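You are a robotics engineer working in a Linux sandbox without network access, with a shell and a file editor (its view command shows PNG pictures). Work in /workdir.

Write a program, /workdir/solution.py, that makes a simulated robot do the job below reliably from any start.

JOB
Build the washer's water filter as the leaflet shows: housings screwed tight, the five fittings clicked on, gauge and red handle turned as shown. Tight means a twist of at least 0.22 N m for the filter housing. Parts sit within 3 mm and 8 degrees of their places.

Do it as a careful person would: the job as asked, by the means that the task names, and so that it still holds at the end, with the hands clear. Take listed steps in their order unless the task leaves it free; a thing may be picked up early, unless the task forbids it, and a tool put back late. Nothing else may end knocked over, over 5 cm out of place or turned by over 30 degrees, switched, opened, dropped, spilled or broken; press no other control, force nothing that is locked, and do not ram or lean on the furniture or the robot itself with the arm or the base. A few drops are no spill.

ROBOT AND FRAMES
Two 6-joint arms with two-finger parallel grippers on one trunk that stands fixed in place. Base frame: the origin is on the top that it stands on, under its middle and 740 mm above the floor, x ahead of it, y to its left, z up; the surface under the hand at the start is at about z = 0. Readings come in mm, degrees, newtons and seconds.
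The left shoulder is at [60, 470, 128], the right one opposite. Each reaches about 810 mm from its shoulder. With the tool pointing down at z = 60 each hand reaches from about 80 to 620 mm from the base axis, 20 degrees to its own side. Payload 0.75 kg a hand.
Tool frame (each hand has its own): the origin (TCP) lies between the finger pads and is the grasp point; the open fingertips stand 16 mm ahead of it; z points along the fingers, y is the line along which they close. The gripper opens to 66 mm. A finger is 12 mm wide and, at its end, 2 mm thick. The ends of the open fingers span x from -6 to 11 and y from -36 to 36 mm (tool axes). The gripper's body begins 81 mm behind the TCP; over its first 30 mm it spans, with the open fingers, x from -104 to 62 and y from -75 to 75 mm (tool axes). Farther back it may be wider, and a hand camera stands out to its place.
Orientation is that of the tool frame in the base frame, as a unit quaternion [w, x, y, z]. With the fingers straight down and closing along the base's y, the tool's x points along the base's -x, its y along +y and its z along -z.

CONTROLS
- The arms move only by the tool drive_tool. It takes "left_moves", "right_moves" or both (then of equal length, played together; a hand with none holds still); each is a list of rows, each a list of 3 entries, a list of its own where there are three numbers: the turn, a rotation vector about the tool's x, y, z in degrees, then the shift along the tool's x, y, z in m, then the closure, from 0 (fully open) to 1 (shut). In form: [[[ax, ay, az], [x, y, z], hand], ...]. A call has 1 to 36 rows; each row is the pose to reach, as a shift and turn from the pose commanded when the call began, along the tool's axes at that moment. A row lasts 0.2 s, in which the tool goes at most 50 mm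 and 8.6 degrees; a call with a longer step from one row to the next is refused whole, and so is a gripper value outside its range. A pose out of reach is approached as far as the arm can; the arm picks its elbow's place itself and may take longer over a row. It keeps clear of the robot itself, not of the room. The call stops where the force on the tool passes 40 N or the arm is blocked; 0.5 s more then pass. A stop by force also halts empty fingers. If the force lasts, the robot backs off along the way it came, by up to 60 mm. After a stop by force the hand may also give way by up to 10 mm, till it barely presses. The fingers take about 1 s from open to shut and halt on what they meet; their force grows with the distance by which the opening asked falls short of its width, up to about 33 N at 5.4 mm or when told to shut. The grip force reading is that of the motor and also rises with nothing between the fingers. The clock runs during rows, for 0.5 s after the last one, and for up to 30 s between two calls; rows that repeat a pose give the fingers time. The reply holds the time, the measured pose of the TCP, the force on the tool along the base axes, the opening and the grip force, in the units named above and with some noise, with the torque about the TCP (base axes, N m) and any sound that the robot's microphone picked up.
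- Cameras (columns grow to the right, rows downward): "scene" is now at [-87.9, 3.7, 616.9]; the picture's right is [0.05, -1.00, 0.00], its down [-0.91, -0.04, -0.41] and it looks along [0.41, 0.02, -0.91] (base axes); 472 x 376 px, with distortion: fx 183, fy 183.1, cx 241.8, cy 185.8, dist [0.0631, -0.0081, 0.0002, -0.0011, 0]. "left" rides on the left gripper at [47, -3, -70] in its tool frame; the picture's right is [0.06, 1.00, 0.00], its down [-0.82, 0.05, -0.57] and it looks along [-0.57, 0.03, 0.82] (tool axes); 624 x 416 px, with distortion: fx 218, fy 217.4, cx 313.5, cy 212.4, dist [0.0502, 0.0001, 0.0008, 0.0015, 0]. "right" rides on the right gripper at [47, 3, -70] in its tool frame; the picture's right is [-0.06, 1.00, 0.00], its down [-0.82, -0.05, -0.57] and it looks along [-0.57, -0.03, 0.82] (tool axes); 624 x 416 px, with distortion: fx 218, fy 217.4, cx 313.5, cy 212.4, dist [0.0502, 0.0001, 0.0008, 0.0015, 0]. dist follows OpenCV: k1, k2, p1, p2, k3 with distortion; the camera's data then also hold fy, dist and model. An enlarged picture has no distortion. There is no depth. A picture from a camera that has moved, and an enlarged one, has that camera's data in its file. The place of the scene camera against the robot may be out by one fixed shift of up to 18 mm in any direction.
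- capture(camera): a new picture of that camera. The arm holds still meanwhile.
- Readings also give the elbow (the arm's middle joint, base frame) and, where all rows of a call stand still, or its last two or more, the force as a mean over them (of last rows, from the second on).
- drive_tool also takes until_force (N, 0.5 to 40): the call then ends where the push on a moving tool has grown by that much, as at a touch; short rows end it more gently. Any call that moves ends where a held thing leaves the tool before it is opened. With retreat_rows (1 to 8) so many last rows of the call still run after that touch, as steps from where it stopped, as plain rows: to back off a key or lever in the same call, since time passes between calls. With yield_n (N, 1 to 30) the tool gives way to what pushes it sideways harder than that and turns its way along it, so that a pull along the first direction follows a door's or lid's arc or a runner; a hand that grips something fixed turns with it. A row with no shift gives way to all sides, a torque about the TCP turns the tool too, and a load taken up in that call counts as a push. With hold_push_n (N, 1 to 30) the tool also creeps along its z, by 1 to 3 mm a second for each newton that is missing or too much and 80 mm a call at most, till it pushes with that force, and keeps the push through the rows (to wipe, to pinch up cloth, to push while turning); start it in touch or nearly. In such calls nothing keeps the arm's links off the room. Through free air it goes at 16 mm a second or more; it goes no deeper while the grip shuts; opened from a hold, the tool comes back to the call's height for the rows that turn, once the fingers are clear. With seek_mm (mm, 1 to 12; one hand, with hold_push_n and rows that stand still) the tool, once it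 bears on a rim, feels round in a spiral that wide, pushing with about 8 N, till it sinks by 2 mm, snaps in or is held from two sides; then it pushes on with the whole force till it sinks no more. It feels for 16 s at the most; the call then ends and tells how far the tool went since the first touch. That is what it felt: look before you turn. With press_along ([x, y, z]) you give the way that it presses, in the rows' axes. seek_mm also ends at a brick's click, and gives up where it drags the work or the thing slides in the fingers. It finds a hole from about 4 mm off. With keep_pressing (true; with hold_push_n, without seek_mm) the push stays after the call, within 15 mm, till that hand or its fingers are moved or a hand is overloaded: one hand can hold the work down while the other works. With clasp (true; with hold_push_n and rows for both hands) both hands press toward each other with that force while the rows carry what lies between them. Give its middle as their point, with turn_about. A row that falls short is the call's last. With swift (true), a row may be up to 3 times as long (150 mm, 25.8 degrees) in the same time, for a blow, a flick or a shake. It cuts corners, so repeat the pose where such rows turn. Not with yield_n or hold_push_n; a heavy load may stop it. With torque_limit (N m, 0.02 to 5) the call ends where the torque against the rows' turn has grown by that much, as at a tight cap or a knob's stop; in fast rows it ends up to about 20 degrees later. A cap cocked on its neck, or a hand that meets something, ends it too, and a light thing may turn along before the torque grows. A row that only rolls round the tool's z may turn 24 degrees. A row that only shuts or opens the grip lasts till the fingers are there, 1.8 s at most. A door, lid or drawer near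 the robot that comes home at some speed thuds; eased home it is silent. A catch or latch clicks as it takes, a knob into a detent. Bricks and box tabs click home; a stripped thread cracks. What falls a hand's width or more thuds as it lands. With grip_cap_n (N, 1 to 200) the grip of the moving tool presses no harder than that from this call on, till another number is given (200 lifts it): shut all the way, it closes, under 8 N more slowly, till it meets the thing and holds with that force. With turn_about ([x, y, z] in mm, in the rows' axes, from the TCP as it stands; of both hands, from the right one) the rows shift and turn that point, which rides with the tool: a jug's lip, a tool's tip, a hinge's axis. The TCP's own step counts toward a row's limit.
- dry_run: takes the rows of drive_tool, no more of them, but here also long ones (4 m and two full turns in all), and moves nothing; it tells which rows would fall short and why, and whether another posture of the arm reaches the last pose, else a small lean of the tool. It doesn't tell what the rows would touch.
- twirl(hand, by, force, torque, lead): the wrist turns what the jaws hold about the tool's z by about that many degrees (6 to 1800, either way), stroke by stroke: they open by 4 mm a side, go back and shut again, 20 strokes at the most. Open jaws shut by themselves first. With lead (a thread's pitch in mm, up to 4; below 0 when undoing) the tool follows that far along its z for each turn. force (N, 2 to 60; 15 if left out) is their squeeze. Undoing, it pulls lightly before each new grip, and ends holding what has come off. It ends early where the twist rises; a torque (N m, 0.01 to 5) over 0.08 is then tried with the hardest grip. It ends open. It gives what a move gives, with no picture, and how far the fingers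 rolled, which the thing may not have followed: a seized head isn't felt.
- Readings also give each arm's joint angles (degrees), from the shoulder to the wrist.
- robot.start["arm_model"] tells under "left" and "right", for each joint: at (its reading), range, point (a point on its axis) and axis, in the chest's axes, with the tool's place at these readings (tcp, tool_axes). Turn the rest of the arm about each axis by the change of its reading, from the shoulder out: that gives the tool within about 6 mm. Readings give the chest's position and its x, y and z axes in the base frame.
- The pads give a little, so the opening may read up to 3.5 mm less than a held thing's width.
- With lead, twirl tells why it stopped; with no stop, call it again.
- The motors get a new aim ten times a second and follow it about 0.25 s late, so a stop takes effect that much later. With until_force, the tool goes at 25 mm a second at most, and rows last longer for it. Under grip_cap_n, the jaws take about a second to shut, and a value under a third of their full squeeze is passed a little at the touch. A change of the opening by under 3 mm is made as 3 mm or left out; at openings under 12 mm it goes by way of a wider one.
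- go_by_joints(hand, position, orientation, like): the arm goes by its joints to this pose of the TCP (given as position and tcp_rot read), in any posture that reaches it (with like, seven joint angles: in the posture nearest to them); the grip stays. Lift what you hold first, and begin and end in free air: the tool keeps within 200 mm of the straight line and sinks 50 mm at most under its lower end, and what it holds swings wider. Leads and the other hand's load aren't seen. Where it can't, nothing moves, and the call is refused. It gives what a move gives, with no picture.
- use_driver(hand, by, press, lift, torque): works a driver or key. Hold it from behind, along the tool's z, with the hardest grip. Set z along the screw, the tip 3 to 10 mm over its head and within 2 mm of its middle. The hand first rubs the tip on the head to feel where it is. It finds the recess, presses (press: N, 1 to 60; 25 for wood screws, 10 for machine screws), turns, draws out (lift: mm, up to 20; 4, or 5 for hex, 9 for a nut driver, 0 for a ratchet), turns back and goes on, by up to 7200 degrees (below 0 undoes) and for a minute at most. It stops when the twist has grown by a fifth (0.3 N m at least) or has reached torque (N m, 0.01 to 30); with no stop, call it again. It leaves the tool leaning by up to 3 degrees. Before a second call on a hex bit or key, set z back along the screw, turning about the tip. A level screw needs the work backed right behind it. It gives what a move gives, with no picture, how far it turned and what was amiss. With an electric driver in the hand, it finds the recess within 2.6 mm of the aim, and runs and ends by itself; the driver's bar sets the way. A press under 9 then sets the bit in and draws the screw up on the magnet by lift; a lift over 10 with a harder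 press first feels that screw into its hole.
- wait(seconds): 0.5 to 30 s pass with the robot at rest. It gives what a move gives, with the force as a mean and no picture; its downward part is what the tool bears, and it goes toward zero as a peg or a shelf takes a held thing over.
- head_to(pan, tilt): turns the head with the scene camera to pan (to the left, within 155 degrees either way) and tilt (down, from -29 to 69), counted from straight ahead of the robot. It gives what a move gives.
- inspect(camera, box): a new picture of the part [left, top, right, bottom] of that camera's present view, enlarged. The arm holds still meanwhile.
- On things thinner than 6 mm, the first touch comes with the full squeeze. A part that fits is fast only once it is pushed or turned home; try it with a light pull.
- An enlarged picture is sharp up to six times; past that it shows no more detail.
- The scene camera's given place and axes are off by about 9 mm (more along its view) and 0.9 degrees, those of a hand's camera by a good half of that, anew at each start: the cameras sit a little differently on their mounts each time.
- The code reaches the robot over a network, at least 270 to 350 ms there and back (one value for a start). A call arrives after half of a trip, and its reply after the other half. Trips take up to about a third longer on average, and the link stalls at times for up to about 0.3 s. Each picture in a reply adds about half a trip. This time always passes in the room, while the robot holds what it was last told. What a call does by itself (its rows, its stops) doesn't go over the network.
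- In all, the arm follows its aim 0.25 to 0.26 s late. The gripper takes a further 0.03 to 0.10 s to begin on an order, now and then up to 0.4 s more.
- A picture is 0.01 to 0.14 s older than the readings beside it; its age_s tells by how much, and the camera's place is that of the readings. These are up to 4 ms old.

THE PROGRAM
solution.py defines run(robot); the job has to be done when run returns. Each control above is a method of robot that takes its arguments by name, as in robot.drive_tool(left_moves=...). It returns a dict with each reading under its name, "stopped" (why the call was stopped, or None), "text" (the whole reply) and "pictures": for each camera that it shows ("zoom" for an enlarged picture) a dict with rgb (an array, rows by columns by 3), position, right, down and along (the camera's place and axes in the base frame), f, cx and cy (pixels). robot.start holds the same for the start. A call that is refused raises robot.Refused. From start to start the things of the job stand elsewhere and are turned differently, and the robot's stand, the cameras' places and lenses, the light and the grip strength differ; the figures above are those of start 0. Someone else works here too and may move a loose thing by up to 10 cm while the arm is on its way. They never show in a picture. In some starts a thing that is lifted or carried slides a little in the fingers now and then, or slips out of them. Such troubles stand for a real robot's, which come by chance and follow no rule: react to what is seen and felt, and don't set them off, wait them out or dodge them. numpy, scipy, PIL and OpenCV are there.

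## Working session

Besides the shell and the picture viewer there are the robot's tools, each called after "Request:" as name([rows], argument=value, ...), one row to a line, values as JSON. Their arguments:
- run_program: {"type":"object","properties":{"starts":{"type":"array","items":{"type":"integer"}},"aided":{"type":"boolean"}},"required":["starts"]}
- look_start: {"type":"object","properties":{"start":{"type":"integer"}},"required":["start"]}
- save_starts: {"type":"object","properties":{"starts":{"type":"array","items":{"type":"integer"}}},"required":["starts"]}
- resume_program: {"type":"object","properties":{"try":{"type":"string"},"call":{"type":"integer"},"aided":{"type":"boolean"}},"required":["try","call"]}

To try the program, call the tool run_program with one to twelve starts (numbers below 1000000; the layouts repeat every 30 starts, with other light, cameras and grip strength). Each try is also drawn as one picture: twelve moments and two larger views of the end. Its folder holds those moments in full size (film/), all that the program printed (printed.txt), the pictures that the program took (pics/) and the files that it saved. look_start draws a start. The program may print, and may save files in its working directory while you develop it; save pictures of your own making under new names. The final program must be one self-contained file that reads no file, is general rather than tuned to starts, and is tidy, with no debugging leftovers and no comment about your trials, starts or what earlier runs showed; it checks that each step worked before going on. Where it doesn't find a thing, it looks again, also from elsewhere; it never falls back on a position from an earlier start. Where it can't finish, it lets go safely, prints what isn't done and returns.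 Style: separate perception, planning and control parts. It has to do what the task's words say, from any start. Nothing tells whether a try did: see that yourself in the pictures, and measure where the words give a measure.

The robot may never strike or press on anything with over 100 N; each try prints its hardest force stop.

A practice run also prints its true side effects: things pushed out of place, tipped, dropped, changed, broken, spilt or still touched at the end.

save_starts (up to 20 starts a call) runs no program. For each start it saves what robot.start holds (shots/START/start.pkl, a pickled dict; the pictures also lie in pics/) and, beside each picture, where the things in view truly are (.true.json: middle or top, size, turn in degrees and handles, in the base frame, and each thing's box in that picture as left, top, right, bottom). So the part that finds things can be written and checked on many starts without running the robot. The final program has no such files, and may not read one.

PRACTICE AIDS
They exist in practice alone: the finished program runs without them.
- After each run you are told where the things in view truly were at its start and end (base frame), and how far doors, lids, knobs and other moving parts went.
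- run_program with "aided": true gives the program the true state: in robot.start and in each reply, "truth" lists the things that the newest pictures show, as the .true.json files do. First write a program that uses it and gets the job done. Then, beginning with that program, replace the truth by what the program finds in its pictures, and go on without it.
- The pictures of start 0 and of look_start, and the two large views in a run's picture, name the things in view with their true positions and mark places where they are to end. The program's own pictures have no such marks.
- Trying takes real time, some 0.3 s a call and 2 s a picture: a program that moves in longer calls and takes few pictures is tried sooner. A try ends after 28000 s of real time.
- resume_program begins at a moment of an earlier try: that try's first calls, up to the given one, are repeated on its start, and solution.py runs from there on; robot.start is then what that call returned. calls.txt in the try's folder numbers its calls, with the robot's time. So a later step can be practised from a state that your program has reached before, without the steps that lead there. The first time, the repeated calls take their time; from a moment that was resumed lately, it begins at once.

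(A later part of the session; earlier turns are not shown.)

```bash
cd /workdir && cat src/a_geometry.py src/e_kinematics.py src/f_finder.py
```

```text
# ======================================================================================
# Geometry (millimetres and degrees throughout; a pose is a 4 x 4 matrix)
# ======================================================================================

UP = np.array([0.0, 0.0, 1.0])
TOOL_DOWN = np.diag([-1.0, 1.0, -1.0])


def unit(v):
    v = np.asarray(v, float)
    return v / np.maximum(np.linalg.norm(v, axis=-1, keepdims=True), 1e-12)


def wrap(angle, period=360.0):
    return (angle + period / 2) % period - period / 2


def rotation(vector):
    return cv2.Rodrigues(np.radians(np.asarray(vector, float)))[0]


def rotation_vector(R):
    return Rotation.from_matrix(R).as_rotvec(degrees=True)


def rot_y(angle):
    c, s = math.cos(math.radians(angle)), math.sin(math.radians(angle))
    return np.array([[c, 0, s], [0, 1, 0], [-s, 0, c]])


def rot_z(angle):
    c, s = math.cos(math.radians(angle)), math.sin(math.radians(angle))
    return np.array([[c, -s, 0], [s, c, 0], [0, 0, 1]])


def pose(position=(0, 0, 0), R=None):
    T = np.eye(4)
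    T[:3, 3] = position
    if R is not None:
        T[:3, :3] = R
    return T


def inverse(T):
    return pose(-T[:3, :3].T @ T[:3, 3], T[:3, :3].T)


def apply(T, points):
    return np.asarray(points, float) @ T[:3, :3].T + T[:3, 3]


def shifted(T, offset):
    return pose(T[:3, 3] + offset, T[:3, :3])


def nudged(T, step):
    """The pose moved by [shift, rotation vector], both along its own axes."""
    return T @ pose(step[:3], rotation(step[3:]))


def difference(T, reference):
    """The step that nudges the reference pose onto T."""
    D = inverse(reference) @ T
    return np.concatenate([D[:3, 3], rotation_vector(D[:3, :3])])


def heading(v):
    return math.degrees(math.atan2(v[1], v[0]))


def angle_between(a, b):
    return math.degrees(math.acos(float(np.clip(np.dot(unit(a), unit(b)), -1, 1))))


def turn_onto(a, b):
    """The shortest rotation that takes direction a onto direction b."""
    return rotation(unit(np.cross(a, b)) * angle_between(a, b))


def tool_axes(yaw, tilt=0.0):
    """Fingers down, the camera looking along yaw; a positive tilt swings the fingertips that way."""
    return rot_z(yaw) @ rot_y(-tilt) @ TOOL_DOWN
# ======================================================================================
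# The arms' kinematics, and what the pictures tell about their errors
# ======================================================================================

HANDS = ("left", "right")
UPPER_ARM, FOREARM, HAND_LENGTH = np.array([60.0, 0.0, 300.0]), 300.0, 200.0


class Linkage:
    """An arm of six joints: waist, shoulder, elbow, forearm roll, wrist pitch and wrist roll."""

    def __init__(self, start, hand):
        model = start["arm_model"][hand]
        self.shoulder = np.array(model["point"][1]) + UP * start["chest position"][2]
        self.sense = float(np.sign(model["axis"][0][2]))
        self.limits = np.array(model["range"], float)[[0, 1, 3, 4, 5, 6]]

    def chain(self, q):
        """Elbow, wrist and tool pose."""
        upper = rot_z(self.sense * q[0]) @ rot_y(q[1])
        fore = upper @ rot_y(q[2])
        R = fore @ rot_z(self.sense * q[3]) @ rot_y(q[4]) @ rot_z(self.sense * q[5])
        elbow = self.shoulder + upper @ UPPER_ARM
        wrist = elbow + FOREARM * fore[:, 2]
        return elbow, wrist, pose(wrist + HAND_LENGTH * R[:, 2], R)

    def tool(self, q):
        return self.chain(q)[2]

    def joints(self, T):
        """The elbow-up joint angles for a tool pose, or None beyond the arm's length."""
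        wrist = T[:3, 3] - HAND_LENGTH * T[:3, 2] - self.shoulder
        upper, crook = np.linalg.norm(UPPER_ARM), heading(UPPER_ARM[[2, 0]])
        cosine = (wrist @ wrist - upper ** 2 - FOREARM ** 2) / (2 * upper * FOREARM)
        if abs(cosine) > 1:
            return None
        bend, waist = math.acos(cosine), heading(wrist)
        lean = heading((wrist[2], math.hypot(*wrist[:2])))
        shoulder = lean - heading((upper + FOREARM * cosine, FOREARM * math.sin(bend))) - crook
        elbow = math.degrees(bend) + crook
        R = (rot_z(waist) @ rot_y(shoulder + elbow)).T @ T[:3, :3]
        roll, spin = heading(R[:2, 2]), heading((-R[2, 0], R[2, 1]))
        pitch = heading((R[2, 2], math.hypot(R[0, 2], R[1, 2])))
        return np.array([self.sense * waist, shoulder, elbow, self.sense * roll, pitch, self.sense * spin])

    def slack(self, q):
        """Degrees to the nearest joint limit, the stretched elbow or the straight wrist."""
        if q is None:
            return -90.0
        return min((q - self.limits[:, 0]).min(), (self.limits[:, 1] - q).min(), q[2] - 22, q[4] - 15, 110 - abs(q[3]))

    def jacobian(self, q):
        """Shift and turn of the tool along the base's axes for each degree of each joint."""
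        T = self.tool(q)
        moved = [self.tool(q + 0.01 * e) for e in np.eye(6)]
        return np.array([[*(U - T)[:3, 3], *rotation_vector(U[:3, :3] @ T[:3, :3].T)] for U in moved]).T / 0.01


def gravity_load(q):
    """The weight's moment about each joint, in shares of a typical one."""
    upper, fore, roll, pitch = np.radians([q[1] + 11.3, q[1] + q[2], q[3], q[4]])
    hand = math.sin(fore) * math.cos(pitch) + math.cos(fore) * math.sin(pitch) * math.cos(roll)
    tip = math.cos(fore) * math.sin(pitch) + math.sin(fore) * math.cos(pitch) * math.cos(roll)
    return np.array([0, math.sin(upper) + 0.6 * math.sin(fore) + 0.15 * hand, math.sin(fore) + 0.25 * hand,
                     -math.sin(fore) * math.sin(pitch) * math.sin(roll), tip, 0])


def high_posture(q):
    """The hand drawn in and up, with the waist and the wrist's roll as they are."""
    return q[0], -25, 85, 0, 100, q[5]


def tool_reading(reply, hand):
    w, x, y, z = reply[hand + "_tcp_rot"]
    return pose(reply[hand + "_position"], Rotation.from_quat([x, y, z, w]).as_matrix())


class Calibration:
    """Joint offsets, gravity flex and camera mounts of both arms, the head camera's error and the manifold's
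    place, estimated together from all sightings of the manifold by an iterated Kalman filter."""

    ARM = {"left": slice(0, 18), "right": slice(18, 36)}
    HEAD, PLACE = slice(36, 42), slice(42, 45)
    WOBBLE = spread(0.4, 0.13)

    def __init__(self, start):
        self.arms = {hand: Linkage(start, hand) for hand in HANDS}
        self.nominal = {hand: inverse(tool_reading(start, hand)) @ View(start["pictures"][hand]).stated
                        for hand in HANDS}
        arm = [0.7, 0.7, 0.7, 2.5, 2.0, 3.0] + [0.01, 0.4, 0.6, 0.8, 0.6, 0.01] + [6, 6, 6, 0.5, 0.5, 0.5]
        self.prior = np.diag(np.array(2 * arm + [12, 12, 12, 0.8, 0.8, 0.8] + [300, 300, 90]) ** 2.0)
        self.origin = np.zeros(45)
        self.state, self.covariance, self.sightings = self.origin.copy(), self.prior.copy(), []

    def flex(self, hand, q, state=None):
        """True joint angles less those read."""
        errors = (self.state if state is None else state)[self.ARM[hand]]
        return errors[:6] + errors[6:12] * (gravity_load(q) - [0, 1.1, 1.0, 0, 0, 0])

    def true_tool(self, hand, reading, state=None):
        q = self.arms[hand].joints(reading)
        return reading if q is None else self.arms[hand].tool(q + self.flex(hand, q, state))

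    def read_joints(self, hand, T):
        """The joint readings at which the tool truly has this pose."""
        q = self.arms[hand].joints(T)
        return None if q is None else q - self.flex(hand, q - self.flex(hand, q))

    def mount(self, hand, state=None):
        """The hand camera's pose in the tool's frame."""
        return nudged(self.nominal[hand], (self.state if state is None else state)[self.ARM[hand]][12:])

    def camera(self, name, stated, state=None):
        state = self.state if state is None else state
        if name not in HANDS:
            shift, turn = state[self.HEAD].reshape(2, 3)
            return pose(stated[:3, 3] + shift, rotation(turn) @ stated[:3, :3])
        return self.true_tool(name, stated @ inverse(self.nominal[name]), state) @ self.mount(name, state)

    def manifold(self, state=None):
        x, y, yaw = (self.state if state is None else state)[self.PLACE]
        return pose((x, y, 0), rot_z(yaw))

    def linearise(self, predict, state):
        T = predict(state)
        return T, np.array([difference(predict(state + 0.01 * e), T) for e in np.eye(len(state))]).T / 0.01

    def expect(self, predict):
        """A predicted pose with its covariance."""
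        T, J = self.linearise(predict, self.state)
        return T, J @ self.covariance @ J.T

    def manifold_in(self, name, stated):
        return lambda state: inverse(self.camera(name, stated, state)) @ self.manifold(state)

    def tool_in(self, hand):
        return lambda state: inverse(self.mount(hand, state))

    def absorb(self, predict, fit, noise, about):
        """One Kalman step, linearised about the given state."""
        T, J = self.linearise(predict, about)
        noise = noise + np.linalg.inv(fit.information + 1e-6 * np.eye(6))
        surprise = difference(fit.pose, T) - J @ (self.state - about)
        gain = self.covariance @ J.T @ np.linalg.inv(J @ self.covariance @ J.T + noise)
        keep = np.eye(len(about)) - gain @ J
        self.state = self.state + gain @ surprise
        self.covariance = keep @ self.covariance @ keep.T + gain @ noise @ gain.T

    def update(self, predict, fit, noise):
        self.sightings.append((predict, fit, noise))
        self.absorb(predict, fit, noise, self.state)

    def refit(self):
        """Go through all sightings again, now linearised about the best estimate."""
        about, self.state, self.covariance = self.state, self.origin.copy(), self.prior.copy()
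        for sighting in self.sightings:
            self.absorb(*sighting, about)

    def place_manifold(self, T, doubt=(25, 25, 4)):
        """Start the manifold's place afresh."""
        self.state[self.PLACE] = [*T[:2, 3], heading(T[:2, 0])]
        self.covariance[self.PLACE, :] = self.covariance[:, self.PLACE] = 0
        self.loosen(doubt)

    def loosen(self, doubt):
        """Allow that the manifold has moved by about so much in x, y and heading."""
        self.covariance[self.PLACE, self.PLACE] += np.diag(np.square(doubt))
        self.origin, self.prior, self.sightings = self.state.copy(), self.covariance.copy(), []
# ======================================================================================
# Perception: finding things by the colours that nothing known explains
# ======================================================================================

UPRIGHT, LYING, INVERTED = 0, 90, 180       # a posture is the angle between a part's axis and the vertical
NEEDLE = 225.0


def posture_of(T):
    return UPRIGHT if T[2, 2] > 0.7 else INVERTED if T[2, 2] < -0.7 else LYING


def askew(T):
    return abs(angle_between(T[:3, 2], UP) - posture_of(T)) > 4


def resting(kind, tilt, spot, yaw, spin=0.0):
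    """The pose of a thing that rests so tilted with its middle over the spot."""
    R = rot_z(yaw) @ rotation([tilt, 0, 0]) @ rot_z(spin)
    T = pose(spot - R[:, 2] * kind.height / 2, R)
    return shifted(T, UP * (spot[2] - kind.lowest(T)))


def stances(kind, leaning=False):
    """The tilts, headings and spins in which a thing rests on a level top, or else leans on something."""
    if kind is MANIFOLD:
        return [(UPRIGHT, yaw, 0) for yaw in range(0, 360, 6)]
    if kind is LEAFLET:
        return [(UPRIGHT, yaw, 0) for yaw in range(-120, -59, 3)]
    reversible = kind is COLLAR or kind in CARTRIDGES
    if leaning:
        spins = range(0, 180, 45) if kind is HANDLE else [0]
        return list(itertools.product(range(18, 90 if reversible else 180, 18), range(0, 360, 30), spins))
    ends = [UPRIGHT] if reversible else [UPRIGHT, INVERTED]
    sides = [LYING] + {GAUGE: [67], HANDLE: [127]}.get(kind, [])
    return ([(end, yaw, 0) for end in ends for yaw in (range(0, 180, 20) if kind is HANDLE else [0])]
            + [(side, yaw, 0) for side in sides for yaw in range(0, 180 * len(ends), 15)])


def tint(rgb):
    v = np.log(np.asarray(rgb, np.float32) + 10)
    return np.stack([v[..., 0] - v[..., 1], v[..., 2] - v[..., 1], v.mean(-1)], -1)


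def resemblance(a, b, hue=0.2, light=0.5):
    return np.exp(-0.5 * np.sum(((a - b) / np.float32([hue, hue, light])) ** 2, -1))


@dataclass
class Find:
    """A thing's pose in the base frame, the area and share of it that show its colours, and the share of edges."""
    pose: np.ndarray
    area: float
    share: float
    score: float = 0.0

    def merit(self):
        return self.area * (self.score + 0.2)


class Scan:
    """A view at half size, with a map of how strange each pixel is, given the table and the known bodies."""

    def __init__(self, view, camera, bodies, shunned, doubt=1.0):
        self.view, self.camera, self.eye, self.doubt = view, camera, camera[:3, 3], doubt
        self.tints = tint(cv2.resize(view.rgb, (view.width // 2, view.height // 2), interpolation=cv2.INTER_AREA))
        self.shape = self.tints.shape[:2]
        grid = np.stack(np.meshgrid(np.arange(self.shape[1]), np.arange(self.shape[0])), -1)
        self.rays = (view.rays(2 * grid + 0.5) @ camera[:3, :3].T).reshape(*self.shape, 3)
        self.even_out(grid / self.shape[::-1] - 0.5)
        self.strange = 1 - resemblance(self.tints, tint(TABLE), 0.05, 0.45)
        self.depth, self.bodies, self.gains = np.full(self.shape, np.inf), [], {}
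        self.explain(shunned)
        self.open = cv2.dilate(np.isfinite(self.depth).astype(np.uint8), np.ones((9, 9))) == 0
        self.explain(bodies)

    def table_edges(self):
        """Lines on the table's plane that enclose the largest bare area."""
        bare = cv2.erode(((self.strange < 0.3) & np.isinf(self.depth)).astype(np.uint8), np.ones((7, 7)))
        outline = max(cv2.findContours(bare, cv2.RETR_EXTERNAL, cv2.CHAIN_APPROX_SIMPLE)[0], key=cv2.contourArea)
        corners = cv2.approxPolyDP(cv2.convexHull(outline), 2, True)[:, 0]
        return ConvexHull([self.ground(corner, 0.0)[:2] for corner in corners]).equations

    def keep_within(self, edges):
        spots = self.eye[:2] + self.rays[..., :2] * (20 - self.eye[2]) / np.minimum(self.rays[..., 2:], -0.05)
        self.open &= (spots @ edges[:, :2].T + edges[:, 2]).max(-1) < 0

    def even_out(self, places):
        """Take the light's slow changes, as the bare table shows them, out of the tints."""
        x, y = places[..., 0], places[..., 1]
        terms, off = np.stack([1 + 0 * x, x, y, x * x, x * y, y * y], -1), self.tints - tint(TABLE)
        bare = resemblance(off, 0, 0.04, 0.6) > 0.5
        factors = np.linalg.solve(terms[bare].T @ terms[bare] + 20 * np.eye(6), terms[bare].T @ off[bare])
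        self.tints = self.tints - (terms @ factors).astype(np.float32)

    def explain(self, bodies):
        depth, colour = cast(bodies, self.eye, self.rays.reshape(-1, 3))
        depth, tints = depth.reshape(self.shape), tint(colour).reshape(self.tints.shape)
        rows, columns = np.nonzero(depth < self.depth)
        for down, right in itertools.product((-2, 0, 2), repeat=2):
            at = np.clip(rows + down, 0, self.shape[0] - 1), np.clip(columns + right, 0, self.shape[1] - 1)
            self.strange[at] = np.minimum(self.strange[at], 1 - resemblance(self.tints[at], tints[rows, columns], 0.25, 0.6))
        self.depth, self.gains = np.minimum(self.depth, depth), {}
        self.bodies += [(solids, inverse(self.camera) @ T) for solids, T in bodies]

    def gain(self, colour):
        """For each pixel, how much it speaks for a surface of this colour."""
        colour = tuple(colour)
        if colour not in self.gains:
            against = np.where(np.isfinite(self.depth), 0.2, 0.6)
            self.gains[colour] = self.strange * (1.1 * resemblance(self.tints, tint(colour)) - 0.1) - against * (1 - self.strange)
        return self.gains[colour]

    def pixel(self, points):
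        return (self.view.project(apply(inverse(self.camera), points)) - 0.5) / 2

    def ground(self, pixel, height):
        """The point at this height that shows at the pixel."""
        ray = self.camera[:3, :3] @ self.view.rays(2 * np.asarray(pixel) + 0.5)[0]
        return self.eye + ray * (height - self.eye[2]) / min(ray[2], -0.05)

    def match(self, kind, T, reach=0.0):
        """Slide a thing over its support by up to reach, to where it explains the most."""
        middle = kind.middle(T)
        scale = self.view.f[0] / 2 / max((middle - self.eye) @ self.camera[:3, 2], 20)
        corners = self.pixel(apply(T, np.concatenate([solid.corners for solid in kind.solids])))
        low, high = np.maximum(corners.min(0), 0).astype(int), np.minimum(corners.max(0) + 2, self.shape[::-1]).astype(int)
        stride = max(1, int(math.sqrt(np.prod(np.maximum(high - low, 0)) / 900)))
        rows, columns = np.mgrid[low[1]:max(high[1], low[1]):stride, low[0]:max(high[0], low[0]):stride].reshape(2, -1)
        depth, colour = cast([(kind.solids, T)], self.eye, self.rays[rows, columns])
        step = max(1, round(reach * scale / 10))
        line = np.arange(-int(reach * scale / step), int(reach * scale / step) + 1) * step
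        shifts = np.stack(np.meshgrid(line, line), -1).reshape(-1, 2)
        total, shown = np.zeros(len(shifts)), np.zeros(len(shifts))
        for c in np.unique(colour[np.isfinite(depth)], axis=0):
            own = np.isfinite(depth) & np.all(colour == c, 1)
            r, k = rows[own, None] + shifts[:, 1], columns[own, None] + shifts[:, 0]
            at = np.clip(r, 0, self.shape[0] - 1), np.clip(k, 0, self.shape[1] - 1)
            seen = (r == at[0]) & (k == at[1]) & (self.depth[at] > depth[own, None])
            total, shown = total + np.sum(self.gain(c)[at] * seen, 0), shown + seen.sum(0)
        best = total.argmax()
        moved = self.ground(self.pixel(middle) + shifts[best], middle[2]) - middle if reach else 0.0
        return Find(shifted(T, moved), total[best] * (stride / scale) ** 2, total[best] / max(shown[best], 1))

    def seeds(self, kind, count):
        """The middles of the largest patches that have one of the kind's key colours."""
        mask = (np.max([self.gain(colour) for colour in kind.keys], 0) > 0.45) & self.open
        _, _, stats, middles = cv2.connectedComponentsWithStats(cv2.morphologyEx(mask.astype(np.uint8), cv2.MORPH_OPEN, np.ones((2, 2))))
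        order = 1 + np.argsort(-stats[1:, cv2.CC_STAT_AREA])
        return [middles[i] for i in order[:count] if stats[i, cv2.CC_STAT_AREA] >= 8]

    def refine(self, kind, T, shift=5.0, turn=8.0):
        """Fit a resting thing's edges, beginning at this pose."""
        middle = kind.middle(T)
        pixels = shift * self.view.f[0] / np.linalg.norm(middle - self.eye)
        rise, tilt = (5.0, 6.0) if askew(T) else (2.0 * self.doubt, 0.5 * self.doubt)
        prior = carried(spread((shift, shift, rise), (tilt, tilt, turn)), inverse(pose(middle)) @ T)
        if kind is HANDLE and posture_of(T) == LYING:
            prior[5, 5] += 8.0 ** 2
        fit = fit_body(self.view, kind.solids, inverse(self.camera) @ T, prior, self.bodies, max(4.0, 1.3 * pixels))
        find = self.match(kind, self.camera @ fit.pose)
        find.score = fit.score if fit.edges >= 8 else 0.0
        return find

    def search(self, kind, floor, count=3, leaning=False):
        """Likely poses of things of this kind, the best first; floor gives the support's height at a spot."""
        finds, reach = [], 0.5 * max(kind.height, kind.radius) + 4
        for seed in self.seeds(kind, count):
            rough = []
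            for tilt, yaw, spin in stances(kind, leaning):
                first = resting(kind, tilt, np.zeros(3), yaw, spin)
                lift = kind.middle(first)[2]
                level = floor(self.ground(seed, PLATE_TOP + lift))
                first = shifted(first, self.ground(seed, level + lift) - UP * lift)
                find = self.match(kind, first, reach)
                far = np.abs(find.pose - first).max() > 0.7 * reach
                rough.append(self.match(kind, find.pose, reach) if far else find)
            rough.sort(key=lambda find: -find.area)
            tried = []
            for find in rough:
                if find.share > 0.2 and find.area > 0.7 * rough[0].area and len(tried) < 3 + reach / 15 and all(
                        np.linalg.norm(difference(find.pose, T)[3:]) > min(40, 350 / reach + 1) for T in tried):
                    tried.append(find.pose)
                    finds.append(self.refine(kind, self.match(kind, find.pose, 0.2 * reach + 2).pose, 4 + reach / 10))
        return sorted(finds, key=lambda find: -find.merit())


def dial_yaw(view, T):
    """By how much the gauge at T, in the camera's frame, is turned about its axis; None if its needle is unclear."""
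    angles = np.radians(np.arange(360))
    spokes = np.linspace(4, 11.5, 12)[:, None, None] * np.stack([np.cos(angles), np.sin(angles), 0 * angles], 1)
    pixels = view.project(apply(T, spokes + UP * GAUGE.height))
    light = view.sample(pixels)[..., 0]
    dark = np.percentile(1 - light / np.median(light), 25, axis=0)
    best = int(dark.argmax())
    near = best + np.arange(-10, 11)
    weights = np.maximum(dark[near % 360] - dark[best] / 2, 0)
    if not view.inside(pixels).all() or dark[best] < 0.12 or np.roll(dark, -best)[20:-20].max() > 0.6 * dark[best]:
        return None
    return wrap(weights @ near / weights.sum() - NEEDLE)
```

```bash
cd /workdir && cat lg; for s in 2 6 7 12 1 8 9; do echo "--- $s"; grep -E "TROUBLE|MOVED|!!.*stopped|SHORT|END|Error" runs/020_start$s/log.txt | cut -c1-150; done
```

```text
#!/bin/bash
# lg RUN from to [extra grep -v pattern]
awk -v a=$2 -v b=$3 '$1>=a && $1<=b' /workdir/runs/$1/log.txt | grep -v -E "settle${4:+|$4}" | cut -c1-${W:-160}
--- 2
 304    !! SHORT dry_run (row 27: the arm would meet the robot's body; short by 7.0 mm and 2.0 degrees; no clear posture reaches the last pose fr
 330    !! SHORT dry_run (row 27: the arm would meet the robot's body; short by 9.0 mm and 2.0 degrees; no clear posture reaches the last pose fr
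 333    !! SHORT dry_run (row 28: the arm would meet the robot's body; short by 18.0 mm and 4.0 degrees; no clear posture reaches the last pose f
 334    !! SHORT dry_run (row 27: the arm would meet the robot's body; short by 6.0 mm and 1.0 degrees; no clear posture reaches the last pose fr
 365    !! SHORT dry_run (row 27: the arm would meet the robot's body; short by 6.0 mm and 2.0 degrees; no clear posture reaches the last pose fr
 543    !! SHORT dry_run (row 28: the arm would meet the robot's body; short by 17.0 mm and 2.0 degrees; no clear posture reaches the last pose f
 562    !! SHORT dry_run (row 28: the arm would meet the robot's body; short by 15.0 mm and 1.0 degrees; no clear posture reaches the last pose f
 565    !! SHORT dry_run (row 28: the arm would meet the robot's body; short by 30.0 mm and 3.0 degrees; no clear posture reaches the last pose f
 581    !! SHORT dry_run (row 28: the arm would meet the robot's body; short by 17.0 mm and 1.0 degrees; no clear posture reaches the last pose f
 584    !! SHORT dry_run (row 28: the arm would meet the robot's body; short by 17.0 mm and 1.0 degrees; no clear posture reaches the last pose f
 585    !! SHORT dry_run (row 28: the arm would meet the robot's body; short by 23.0 mm and 1.0 degrees; no clear posture reaches the last pose f
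 588    !! SHORT dry_run (row 28: the arm would meet the robot's body; short by 6.0 mm and 0.0 degrees; no clear posture reaches the last pose fr
 593    !! SHORT dry_run (row 28: the arm would meet the robot's body; short by 14.0 mm and 1.0 degrees; no clear posture reaches the last pose f
 594    !! SHORT dry_run (row 28: the arm would meet the robot's body; short by 6.0 mm and 1.0 degrees; no clear posture reaches the last pose fr
1117 TROUBLE the manifold is not where it was
1136 TROUBLE the manifold is not where it was
1155 TROUBLE the manifold is not where it was
1189 TROUBLE the manifold is not where it was
1208 TROUBLE the manifold is not where it was
1243 TROUBLE the manifold is not where it was
1256 END undone ['housing']
--- 6
 191    !! SHORT dry_run (row 28: the arm would meet the robot's body; short by 29.0 mm and 4.0 degrees; no clear posture reaches the last pose f
 192    !! SHORT dry_run (row 28: the arm would meet the robot's body; short by 13.0 mm and 1.0 degrees; no clear posture reaches the last pose f
 193    !! SHORT dry_run (row 28: the arm would meet the robot's body; short by 15.0 mm and 1.0 degrees; no clear posture reaches the last pose f
 198    !! SHORT dry_run (row 6: the arm would meet the robot's body; short by 27.0 mm and 3.0 degrees; another posture of the arm reaches the la
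 199    !! SHORT dry_run (row 8: the arm would meet the robot's body; short by 38.0 mm and 7.0 degrees; another posture of the arm reaches the la
 208    !! SHORT dry_run (row 6: the arm would meet the robot's body; short by 4.0 mm and 1.0 degrees; another posture of the arm reaches the las
 209    !! SHORT dry_run (row 7: the arm would meet the robot's body; short by 36.0 mm and 6.0 degrees; another posture of the arm reaches the la
 210    !! SHORT dry_run (row 7: the arm would meet the robot's body; short by 29.0 mm and 4.0 degrees; another posture of the arm reaches the la
 211    !! SHORT dry_run (row 6: the arm would meet the robot's body; short by 41.0 mm and 6.0 degrees; another posture of the arm reaches the la
 212    !! SHORT dry_run (row 6: the arm would meet the robot's body; short by 22.0 mm and 3.0 degrees; another posture of the arm reaches the la
 229    !! SHORT dry_run (row 6: the arm would meet the robot's body; short by 18.0 mm and 3.0 degrees; another posture of the arm reaches the la
 230    !! SHORT dry_run (row 6: the arm would meet the robot's body; short by 9.0 mm and 1.0 degrees; another posture of the arm reaches the las
 231    !! SHORT dry_run (row 7: the arm would meet the robot's body; short by 39.0 mm and 6.0 degrees; another posture of the arm reaches the la
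 232    !! SHORT dry_run (row 6: the arm would meet the robot's body; short by 22.0 mm and 3.0 degrees; another posture of the arm reaches the la
 233    !! SHORT dry_run (row 6: the arm would meet the robot's body; short by 16.0 mm and 2.0 degrees; another posture of the arm reaches the la
 234    !! SHORT dry_run (row 6: the arm would meet the robot's body; short by 9.0 mm and 1.0 degrees; another posture of the arm reaches the las
 235    !! SHORT dry_run (row 5: the arm would meet the robot's body; short by 24.0 mm and 3.0 degrees; another posture of the arm reaches the la
 236    !! SHORT dry_run (row 6: the arm would meet the robot's body; short by 41.0 mm and 6.0 degrees; another posture of the arm reaches the la
 259    !! SHORT dry_run (row 28: the arm would meet the robot's body; short by 13.0 mm and 3.0 degrees; no clear posture reaches the last pose f
 635    !! SHORT dry_run (row 28: the arm would meet the robot's body; short by 5.0 mm and 2.0 degrees; another posture of the arm reaches the la
 682    !! SHORT dry_run (row 28: the arm would meet the robot's body; short by 5.0 mm and 2.0 degrees; another posture of the arm reaches the la
 824 TROUBLE the collar has slipped out of the fingers
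 828    MOVED sealing collar [230.0, 364.0, 5.0] tilt 0 by 227
 856    !! SHORT dry_run (row 28: the arm would meet the robot's body; short by 3.0 mm and 0.0 degrees; no clear posture reaches the last pose fr
 892    !! SHORT dry_run (row 28: the arm would meet the robot's body; short by 11.0 mm and 1.0 degrees; no clear posture reaches the last pose f
 896    !! SHORT dry_run (row 28: the arm would meet the robot's body; short by 5.0 mm and 0.0 degrees; no clear posture reaches the last pose fr
 900    !! SHORT dry_run (row 28: the arm would meet the robot's body; short by 4.0 mm and 0.0 degrees; no clear posture reaches the last pose fr
 957    !! SHORT dry_run (row 28: the arm would meet the robot's body; short by 13.0 mm and 1.0 degrees; no clear posture reaches the last pose f
 961    !! SHORT dry_run (row 28: the arm would meet the robot's body; short by 15.0 mm and 1.0 degrees; no clear posture reaches the last pose f
 965    !! SHORT dry_run (row 28: the arm would meet the robot's body; short by 10.0 mm and 0.0 degrees; no clear posture reaches the last pose f
 966    !! SHORT dry_run (row 28: the arm would meet the robot's body; short by 10.0 mm and 0.0 degrees; no clear posture reaches the last pose f
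 970    !! SHORT dry_run (row 28: the arm would meet the robot's body; short by 15.0 mm and 1.0 degrees; no clear posture reaches the last pose f
 979    !! drive_tool stopped in row 1 (left hand): the force on the tool passed its limit at 40 N (the readings are from after the stop); the command
 979 TROUBLE stopped in row 1 (left hand): the force on the tool passed its limit at 40 N (the readings are from after the stop); the commanded pose i
 996    !! SHORT dry_run (row 28: the arm would meet the robot's body; short by 14.0 mm and 1.0 degrees; no clear posture reaches the last pose f
1000    !! SHORT dry_run (row 28: the arm would meet the robot's body; short by 6.0 mm and 1.0 degrees; no clear posture reaches the last pose fr
1004    !! SHORT dry_run (row 28: the arm would meet the robot's body; short by 5.0 mm and 0.0 degrees; no clear posture reaches the last pose fr
1062    !! SHORT dry_run (row 28: the arm would meet the robot's body; short by 15.0 mm and 1.0 degrees; no clear posture reaches the last pose f
1066    !! SHORT dry_run (row 28: the arm would meet the robot's body; short by 16.0 mm and 1.0 degrees; no clear posture reaches the last pose f
1070    !! SHORT dry_run (row 28: the arm would meet the robot's body; short by 12.0 mm and 0.0 degrees; no clear posture reaches the last pose f
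1071    !! SHORT dry_run (row 28: the arm would meet the robot's body; short by 12.0 mm and 0.0 degrees; no clear posture reaches the last pose f
1075    !! SHORT dry_run (row 28: the arm would meet the robot's body; short by 16.0 mm and 1.0 degrees; no clear posture reaches the last pose f
1510    MOVED filter housing [320.0, 129.0, 27.0] tilt 90 by 96
1510 TROUBLE the housing is not where it was
1728 TROUBLE the manifold is not where it was
1747 TROUBLE the manifold is not where it was
1766 TROUBLE the manifold is not where it was
1785 TROUBLE the manifold is not where it was
1819 TROUBLE the manifold is not where it was
1838 TROUBLE the manifold is not where it was
1851 END undone ['housing']
--- 7
 331    !! SHORT dry_run (row 28: the arm would meet the robot's body; short by 13.0 mm and 2.0 degrees; no clear posture reaches the last pose f
 572    !! SHORT dry_run (row 28: the arm would meet the robot's body; short by 9.0 mm and 0.0 degrees; no clear posture reaches the last pose fr
 576    !! SHORT dry_run (row 28: the arm would meet the robot's body; short by 9.0 mm and 0.0 degrees; no clear posture reaches the last pose fr
 602    !! SHORT dry_run (row 28: the arm would meet the robot's body; short by 9.0 mm and 0.0 degrees; no clear posture reaches the last pose fr
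 606    !! SHORT dry_run (row 28: the arm would meet the robot's body; short by 8.0 mm and 0.0 degrees; no clear posture reaches the last pose fr
 608    !! SHORT dry_run (row 28: the arm would meet the robot's body; short by 11.0 mm and 1.0 degrees; no clear posture reaches the last pose f
 610    !! SHORT dry_run (row 28: the arm would meet the robot's body; short by 6.0 mm and 0.0 degrees; no clear posture reaches the last pose fr
 612    !! SHORT dry_run (row 28: the arm would meet the robot's body; short by 23.0 mm and 2.0 degrees; no clear posture reaches the last pose f
 616    !! SHORT dry_run (row 28: the arm would meet the robot's body; short by 25.0 mm and 3.0 degrees; no clear posture reaches the last pose f
 620    !! SHORT dry_run (row 28: the arm would meet the robot's body; short by 3.0 mm and 0.0 degrees; no clear posture reaches the last pose fr
 637    !! SHORT dry_run (row 28: the arm would meet the robot's body; short by 5.0 mm and 0.0 degrees; no clear posture reaches the last pose fr
 649    !! SHORT dry_run (row 28: the arm would meet the robot's body; short by 15.0 mm and 2.0 degrees; no clear posture reaches the last pose f
 651    !! SHORT dry_run (row 28: the arm would meet the robot's body; short by 8.0 mm and 0.0 degrees; no clear posture reaches the last pose fr
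 653    !! SHORT dry_run (row 28: the arm would meet the robot's body; short by 13.0 mm and 2.0 degrees; no clear posture reaches the last pose f
1050    !! SHORT dry_run (row 28: the arm would meet the robot's body; short by 30.0 mm and 1.0 degrees; no clear posture reaches the last pose f
1053    !! SHORT dry_run (row 28: the arm would meet the robot's body; short by 25.0 mm and 2.0 degrees; no clear posture reaches the last pose f
1054    !! SHORT dry_run (row 28: the arm would meet the robot's body; short by 27.0 mm and 3.0 degrees; no clear posture reaches the last pose f
1055    !! SHORT dry_run (row 28: the arm would meet the robot's body; short by 15.0 mm and 1.0 degrees; no clear posture reaches the last pose f
1056    !! SHORT dry_run (row 28: the arm would meet the robot's body; short by 19.0 mm and 2.0 degrees; no clear posture reaches the last pose f
1271 TROUBLE the manifold is not where it was
1290 TROUBLE the manifold is not where it was
1309 TROUBLE the manifold is not where it was
1328 TROUBLE the manifold is not where it was
1347 TROUBLE the manifold is not where it was
1366 TROUBLE the manifold is not where it was
1379 END undone ['housing']
--- 12
 154    !! SHORT dry_run (row 28: the arm would meet the robot's body; short by 16.0 mm and 4.0 degrees; no clear posture reaches the last pose f
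 220    !! SHORT dry_run (row 28: the arm would meet the robot's body; short by 6.0 mm and 2.0 degrees; no clear posture reaches the last pose fr
 453    !! SHORT dry_run (row 28: the arm would meet the robot's body; short by 34.0 mm and 8.0 degrees; no clear posture reaches the last pose f
 479    !! SHORT dry_run (row 28: the arm would meet the robot's body; short by 20.0 mm and 6.0 degrees; no clear posture reaches the last pose f
 480    !! SHORT dry_run (row 28: the arm would meet the robot's body; short by 8.0 mm and 2.0 degrees; no clear posture reaches the last pose fr
 507    !! SHORT dry_run (row 28: the arm would meet the robot's body; short by 12.0 mm and 3.0 degrees; no clear posture reaches the last pose f
 518    !! SHORT dry_run (row 28: the arm would meet the robot's body; short by 28.0 mm and 6.0 degrees; no clear posture reaches the last pose f
 530    !! SHORT dry_run (row 28: the arm would meet the robot's body; short by 29.0 mm and 8.0 degrees; no clear posture reaches the last pose f
 597    !! SHORT dry_run (row 28: the arm would meet the robot's body; short by 24.0 mm and 3.0 degrees; no clear posture reaches the last pose f
 598    !! SHORT dry_run (row 28: the arm would meet the robot's body; short by 14.0 mm and 1.0 degrees; no clear posture reaches the last pose f
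 599    !! SHORT dry_run (row 28: the arm would meet the robot's body; short by 23.0 mm and 3.0 degrees; no clear posture reaches the last pose f
 600    !! SHORT dry_run (row 28: the arm would meet the robot's body; short by 4.0 mm and 1.0 degrees; no clear posture reaches the last pose fr
 603    !! SHORT dry_run (row 28: the arm would meet the robot's body; short by 6.0 mm and 1.0 degrees; no clear posture reaches the last pose fr
 604    !! SHORT dry_run (row 28: the arm would meet the robot's body; short by 3.0 mm and 1.0 degrees; no clear posture reaches the last pose fr
 605    !! SHORT dry_run (row 28: the arm would meet the robot's body; short by 3.0 mm and 1.0 degrees; no clear posture reaches the last pose fr
 640    !! SHORT dry_run (row 28: the arm would meet the robot's body; short by 20.0 mm and 3.0 degrees; no clear posture reaches the last pose f
 641    !! SHORT dry_run (row 28: the arm would meet the robot's body; short by 9.0 mm and 1.0 degrees; no clear posture reaches the last pose fr
 746    !! SHORT dry_run (row 28: the arm would meet the robot's body; short by 33.0 mm and 11.0 degrees; no clear posture reaches the last pose 
 747    !! SHORT dry_run (row 28: the arm would meet the robot's body; short by 4.0 mm and 1.0 degrees; no clear posture reaches the last pose fr
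 751    !! SHORT dry_run (row 28: the arm would meet the robot's body; short by 6.0 mm and 2.0 degrees; no clear posture reaches the last pose fr
 758    !! SHORT dry_run (row 28: the arm would meet the robot's body; short by 4.0 mm and 1.0 degrees; no clear posture reaches the last pose fr
< truncated lines 127-230 >
...other arm; short by 31.0 mm and 10.0 degrees; another posture of the arm reaches the las
 354    !! SHORT dry_run (row 21: the arm would meet the other arm; short by 27.0 mm and 7.0 degrees; another posture of the arm reaches the last
 355    !! SHORT dry_run (row 21: the arm would meet the other arm; short by 34.0 mm and 11.0 degrees; another posture of the arm reaches the las
 356    !! SHORT dry_run (row 21: the arm would meet the other arm; short by 33.0 mm and 10.0 degrees; another posture of the arm reaches the las
 357    !! SHORT dry_run (row 21: the arm would meet the other arm; short by 28.0 mm and 9.0 degrees; another posture of the arm reaches the last
 358    !! SHORT dry_run (row 21: the arm would meet the other arm; short by 36.0 mm and 9.0 degrees; another posture of the arm reaches the last
 364    !! SHORT dry_run (row 23: the arm would meet the other arm; short by 25.0 mm and 1.0 degrees; another posture of the arm reaches the last
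 365    !! SHORT dry_run (row 22: the arm would meet the other arm; short by 23.0 mm and 1.0 degrees; no clear posture reaches the last pose from
 366    !! SHORT dry_run (row 20: the arm would meet the other arm; short by 18.0 mm and 1.0 degrees; no clear posture reaches the last pose from
 367    !! SHORT dry_run (row 20: the arm would meet the other arm; short by 18.0 mm and 1.0 degrees; no clear posture reaches the last pose from
 370    !! SHORT dry_run (row 22: the arm would meet the other arm; short by 16.0 mm and 5.0 degrees; another posture of the arm reaches the last
 372    !! SHORT dry_run (row 22: the arm would meet the other arm; short by 21.0 mm and 6.0 degrees; another posture of the arm reaches the last
 373    !! SHORT dry_run (row 23: the arm would meet the other arm; short by 14.0 mm and 1.0 degrees; another posture of the arm reaches the last
 374    !! SHORT dry_run (row 21: the arm would meet the other arm; short by 31.0 mm and 2.0 degrees; no clear posture reaches the last pose from
 375    !! SHORT dry_run (row 21: the arm would meet the other arm; short by 28.0 mm and 1.0 degrees; another posture of the arm reaches the last
 386    !! SHORT dry_run (row 20: the arm would meet the other arm; short by 11.0 mm and 3.0 degrees; another posture of the arm reaches the last
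 387    !! SHORT dry_run (row 20: the arm would meet the other arm; short by 11.0 mm and 3.0 degrees; another posture of the arm reaches the last
 388    !! SHORT dry_run (row 20: the arm would meet the other arm; short by 11.0 mm and 2.0 degrees; another posture of the arm reaches the last
 389    !! SHORT dry_run (row 20: the arm would meet the other arm; short by 14.0 mm and 3.0 degrees; another posture of the arm reaches the last
 390    !! SHORT dry_run (row 20: the arm would meet the other arm; short by 5.0 mm and 1.0 degrees; another posture of the arm reaches the last 
 393    !! SHORT dry_run (row 25: the arm would meet the other arm; short by 7.0 mm and 2.0 degrees; another posture of the arm reaches the last 
 395    !! SHORT dry_run (row 23: the arm would meet the other arm; short by 24.0 mm and 4.0 degrees; another posture of the arm reaches the last
 396    !! SHORT dry_run (row 21: the arm would meet the other arm; short by 34.0 mm and 3.0 degrees; another posture of the arm reaches the last
 397    !! SHORT dry_run (row 20: the arm would meet the other arm; short by 20.0 mm and 2.0 degrees; no clear posture reaches the last pose from
 398    !! SHORT dry_run (row 20: the arm would meet the other arm; short by 26.0 mm and 2.0 degrees; no clear posture reaches the last pose from
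 399    !! SHORT dry_run (row 20: the arm would meet the other arm; short by 23.0 mm and 2.0 degrees; another posture of the arm reaches the last
 400    !! SHORT dry_run (row 20: the arm would meet the other arm; short by 8.0 mm and 1.0 degrees; no clear posture reaches the last pose from 
 401    !! SHORT dry_run (row 23: the arm would meet the other arm; short by 4.0 mm and 1.0 degrees; another posture of the arm reaches the last 
 402    !! SHORT dry_run (row 21: the arm would meet the other arm; short by 33.0 mm and 3.0 degrees; another posture of the arm reaches the last
 403    !! SHORT dry_run (row 21: the arm would meet the other arm; short by 23.0 mm and 2.0 degrees; another posture of the arm reaches the last
 404    !! SHORT dry_run (row 24: the arm would meet the other arm; short by 20.0 mm and 3.0 degrees; another posture of the arm reaches the last
 405    !! SHORT dry_run (row 20: the arm would meet the other arm; short by 22.0 mm and 2.0 degrees; another posture of the arm reaches the last
 406    !! SHORT dry_run (row 24: the arm would meet the other arm; short by 20.0 mm and 3.0 degrees; another posture of the arm reaches the last
 408    !! SHORT dry_run (row 21: the arm would meet the other arm; short by 28.0 mm and 3.0 degrees; another posture of the arm reaches the last
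 411    !! SHORT dry_run (row 20: the arm would meet the other arm; short by 14.0 mm and 1.0 degrees; another posture of the arm reaches the last
 412    !! SHORT dry_run (row 21: the arm would meet the other arm; short by 24.0 mm and 3.0 degrees; another posture of the arm reaches the last
 416    !! SHORT dry_run (row 20: the arm would meet the other arm; short by 5.0 mm and 0.0 degrees; no clear posture reaches the last pose from 
 644    !! SHORT dry_run (row 28: the arm would meet the robot's body; short by 22.0 mm and 7.0 degrees; no clear posture reaches the last pose f
 645    !! SHORT dry_run (row 28: the arm would meet the robot's body; short by 20.0 mm and 6.0 degrees; no clear posture reaches the last pose f
 659    !! SHORT dry_run (row 28: the arm would meet the robot's body; short by 18.0 mm and 5.0 degrees; no clear posture reaches the last pose f
 660    !! SHORT dry_run (row 28: the arm would meet the robot's body; short by 16.0 mm and 4.0 degrees; no clear posture reaches the last pose f
 672    !! SHORT dry_run (row 28: the arm would meet the robot's body; short by 37.0 mm and 10.0 degrees; no clear posture reaches the last pose 
 679    !! SHORT dry_run (row 28: the arm would meet the robot's body; short by 17.0 mm and 4.0 degrees; no clear posture reaches the last pose f
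 689    !! SHORT dry_run (row 28: the arm would meet the robot's body; short by 31.0 mm and 8.0 degrees; no clear posture reaches the last pose f
 690    !! SHORT dry_run (row 28: the arm would meet the robot's body; short by 37.0 mm and 9.0 degrees; no clear posture reaches the last pose f
 709    !! SHORT dry_run (row 28: the arm would meet the robot's body; short by 17.0 mm and 5.0 degrees; no clear posture reaches the last pose f
 710    !! SHORT dry_run (row 28: the arm would meet the robot's body; short by 18.0 mm and 4.0 degrees; no clear posture reaches the last pose f
 724    !! SHORT dry_run (row 28: the arm would meet the robot's body; short by 37.0 mm and 10.0 degrees; no clear posture reaches the last pose 
 818    !! SHORT dry_run (row 28: the arm would meet the robot's body; short by 14.0 mm and 1.0 degrees; no clear posture reaches the last pose f
 839    !! SHORT dry_run (row 28: the arm would meet the robot's body; short by 22.0 mm and 1.0 degrees; no clear posture reaches the last pose f
 840    !! SHORT dry_run (row 28: the arm would meet the robot's body; short by 5.0 mm and 0.0 degrees; no clear posture reaches the last pose fr
 937 TROUBLE a pose is out of reach
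 938    !! SHORT drive_tool (row 2: the arm is stretched; short by 5.0 mm and 0.0 degrees)
1539 END undone []
--- 8
  83    !! SHORT dry_run (row 20: the arm would meet the other arm; short by 22.0 mm and 4.0 degrees; another posture of the arm reaches the last
  84    !! SHORT dry_run (row 21: the arm would meet the other arm; short by 38.0 mm and 12.0 degrees; another posture of the arm reaches the las
  86    !! SHORT dry_run (row 20: the arm would meet the other arm; short by 12.0 mm and 3.0 degrees; another posture of the arm reaches the last
  88    !! SHORT dry_run (row 20: the arm would meet the other arm; short by 8.0 mm and 1.0 degrees; another posture of the arm reaches the last 
  89    !! SHORT dry_run (row 19: the arm would meet the other arm; short by 5.0 mm and 1.0 degrees; another posture of the arm reaches the last 
  90    !! SHORT dry_run (row 20: the arm would meet the other arm; short by 23.0 mm and 7.0 degrees; another posture of the arm reaches the last
  91    !! SHORT dry_run (row 20: the arm would meet the other arm; short by 24.0 mm and 7.0 degrees; another posture of the arm reaches the last
  92    !! SHORT dry_run (row 20: the arm would meet the other arm; short by 18.0 mm and 4.0 degrees; another posture of the arm reaches the last
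  95    !! SHORT dry_run (row 20: the arm would meet the other arm; short by 26.0 mm and 4.0 degrees; another posture of the arm reaches the last
  96    !! SHORT dry_run (row 22: the arm would meet the other arm; short by 11.0 mm and 3.0 degrees; another posture of the arm reaches the last
 273    !! SHORT dry_run (row 28: the arm would meet the robot's body; short by 15.0 mm and 1.0 degrees; no clear posture reaches the last pose f
 274    !! SHORT dry_run (row 28: the arm would meet the robot's body; short by 6.0 mm and 0.0 degrees; no clear posture reaches the last pose fr
 280    !! SHORT dry_run (row 28: the arm would meet the robot's body; short by 14.0 mm and 1.0 degrees; no clear posture reaches the last pose f
 281    !! SHORT dry_run (row 28: the arm would meet the robot's body; short by 11.0 mm and 1.0 degrees; no clear posture reaches the last pose f
 282    !! SHORT dry_run (row 28: the arm would meet the robot's body; short by 8.0 mm and 0.0 degrees; no clear posture reaches the last pose fr
 283    !! SHORT dry_run (row 28: the arm would meet the robot's body; short by 20.0 mm and 1.0 degrees; no clear posture reaches the last pose f
 284    !! SHORT dry_run (row 28: the arm would meet the robot's body; short by 7.0 mm and 0.0 degrees; no clear posture reaches the last pose fr
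 285    !! SHORT dry_run (row 28: the arm would meet the robot's body; short by 11.0 mm and 1.0 degrees; no clear posture reaches the last pose f
 286    !! SHORT dry_run (row 28: the arm would meet the robot's body; short by 9.0 mm and 0.0 degrees; no clear posture reaches the last pose fr
 355    !! SHORT dry_run (row 28: the arm would meet the robot's body; short by 12.0 mm and 3.0 degrees; no clear posture reaches the last pose f
 356    !! SHORT dry_run (row 28: the arm would meet the robot's body; short by 5.0 mm and 1.0 degrees; no clear posture reaches the last pose fr
 381    !! SHORT dry_run (row 28: the arm would meet the robot's body; short by 22.0 mm and 8.0 degrees; no clear posture reaches the last pose f
 382    !! SHORT dry_run (row 28: the arm would meet the robot's body; short by 7.0 mm and 2.0 degrees; no clear posture reaches the last pose fr
 398    !! SHORT dry_run (row 28: the arm would meet the robot's body; short by 6.0 mm and 2.0 degrees; no clear posture reaches the last pose fr
 406    !! SHORT dry_run (row 27: the arm would meet the robot's body; short by 3.0 mm and 1.0 degrees; no clear posture reaches the last pose fr
 429    !! SHORT dry_run (row 28: the arm would meet the robot's body; short by 8.0 mm and 2.0 degrees; no clear posture reaches the last pose fr
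 567 TROUBLE a pose is out of reach
 568    !! SHORT drive_tool (row 2: the arm is stretched; short by 11.0 mm and 0.0 degrees)
 583 TROUBLE the collar is not on its seat
 588    MOVED sealing collar [307.0, -75.0, 52.0] tilt 22 by 89
 611 TROUBLE a pose is out of reach
 612    !! SHORT drive_tool (row 5: the arm is stretched; short by 7.0 mm and 0.0 degrees)
 626    MOVED filter housing [238.0, 240.0, 27.0] tilt 90 by 60
 678 TROUBLE the collar is not on its seat
 710 TROUBLE the collar is not on its seat
 744 TROUBLE the collar is not on its seat
 749    MOVED sealing collar [317.0, -80.0, 52.0] tilt 27 by 84
 947    MOVED sealing collar [315.0, -81.0, 52.0] tilt 26 by 87
1012    MOVED sealing collar [310.0, -82.0, 52.0] tilt 26 by 87
1142 END undone ['collar', 'carbon cartridge', 'housing']
--- 9
  67    !! SHORT dry_run (row 22: the arm would meet the other arm; short by 23.0 mm and 10.0 degrees; another posture of the arm reaches the las
  69    !! SHORT dry_run (row 22: the arm would meet the other arm; short by 31.0 mm and 10.0 degrees; another posture of the arm reaches the las
  75    MOVED inlet coupling [118.0, -41.0, 13.0] tilt 90 by 105
 103    !! SHORT dry_run (row 21: the arm would meet the other arm; short by 18.0 mm and 5.0 degrees; another posture of the arm reaches the last
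 105    !! SHORT dry_run (row 21: the arm would meet the other arm; short by 25.0 mm and 9.0 degrees; another posture of the arm reaches the last
 107    !! SHORT dry_run (row 21: the arm would meet the other arm; short by 31.0 mm and 9.0 degrees; another posture of the arm reaches the last
 315 TROUBLE the pressure gauge is not where it was
 319    MOVED pressure gauge [263.0, -364.0, 17.0] tilt 0 by 999
 633    !! SHORT dry_run (row 27: the arm would meet the robot's body; short by 4.0 mm and 1.0 degrees; no clear posture reaches the last pose fr
 649    !! SHORT dry_run (row 28: the arm would meet the robot's body; short by 34.0 mm and 10.0 degrees; no clear posture reaches the last pose 
 676    !! SHORT dry_run (row 27: the arm would meet the robot's body; short by 3.0 mm and 1.0 degrees; no clear posture reaches the last pose fr
 760    !! drive_tool stopped in row 5 (left hand): the held thing left the tool; the commanded pose is now the measured one None
 760 TROUBLE stopped in row 5 (left hand): the held thing left the tool; the commanded pose is now the measured one
 765    MOVED sealing collar [328.0, 22.0, 53.0] tilt 23 by 143
 860 TROUBLE the collar does not go home
 939 TROUBLE the collar does not go home
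1023 TROUBLE a pose is out of reach
1024    !! SHORT drive_tool (row 2: the arm is stretched; short by 6.0 mm and 0.0 degrees)
1124 TROUBLE the collar is not to be found
1199 TROUBLE the collar is not to be found
1274 TROUBLE the collar is not to be found
1353 TROUBLE the collar does not go home
1426 TROUBLE the collar does not go home
1500 TROUBLE the collar does not go home
1578 TROUBLE the collar is not to be found
1653 TROUBLE the collar is not to be found
1728 TROUBLE the collar is not to be found
1783    !! SHORT dry_run (row 28: the arm would meet the robot's body; short by 11.0 mm and 1.0 degrees; no clear posture reaches the last pose f
1784    !! SHORT dry_run (row 28: the arm would meet the robot's body; short by 24.0 mm and 5.0 degrees; no clear posture reaches the last pose f
1785    !! SHORT dry_run (row 28: the arm would meet the robot's body; short by 6.0 mm and 1.0 degrees; no clear posture reaches the last pose fr
1958 END undone ['collar', 'collar', 'sediment cartridge', 'resin cartridge', 'housing', 'housing']
```

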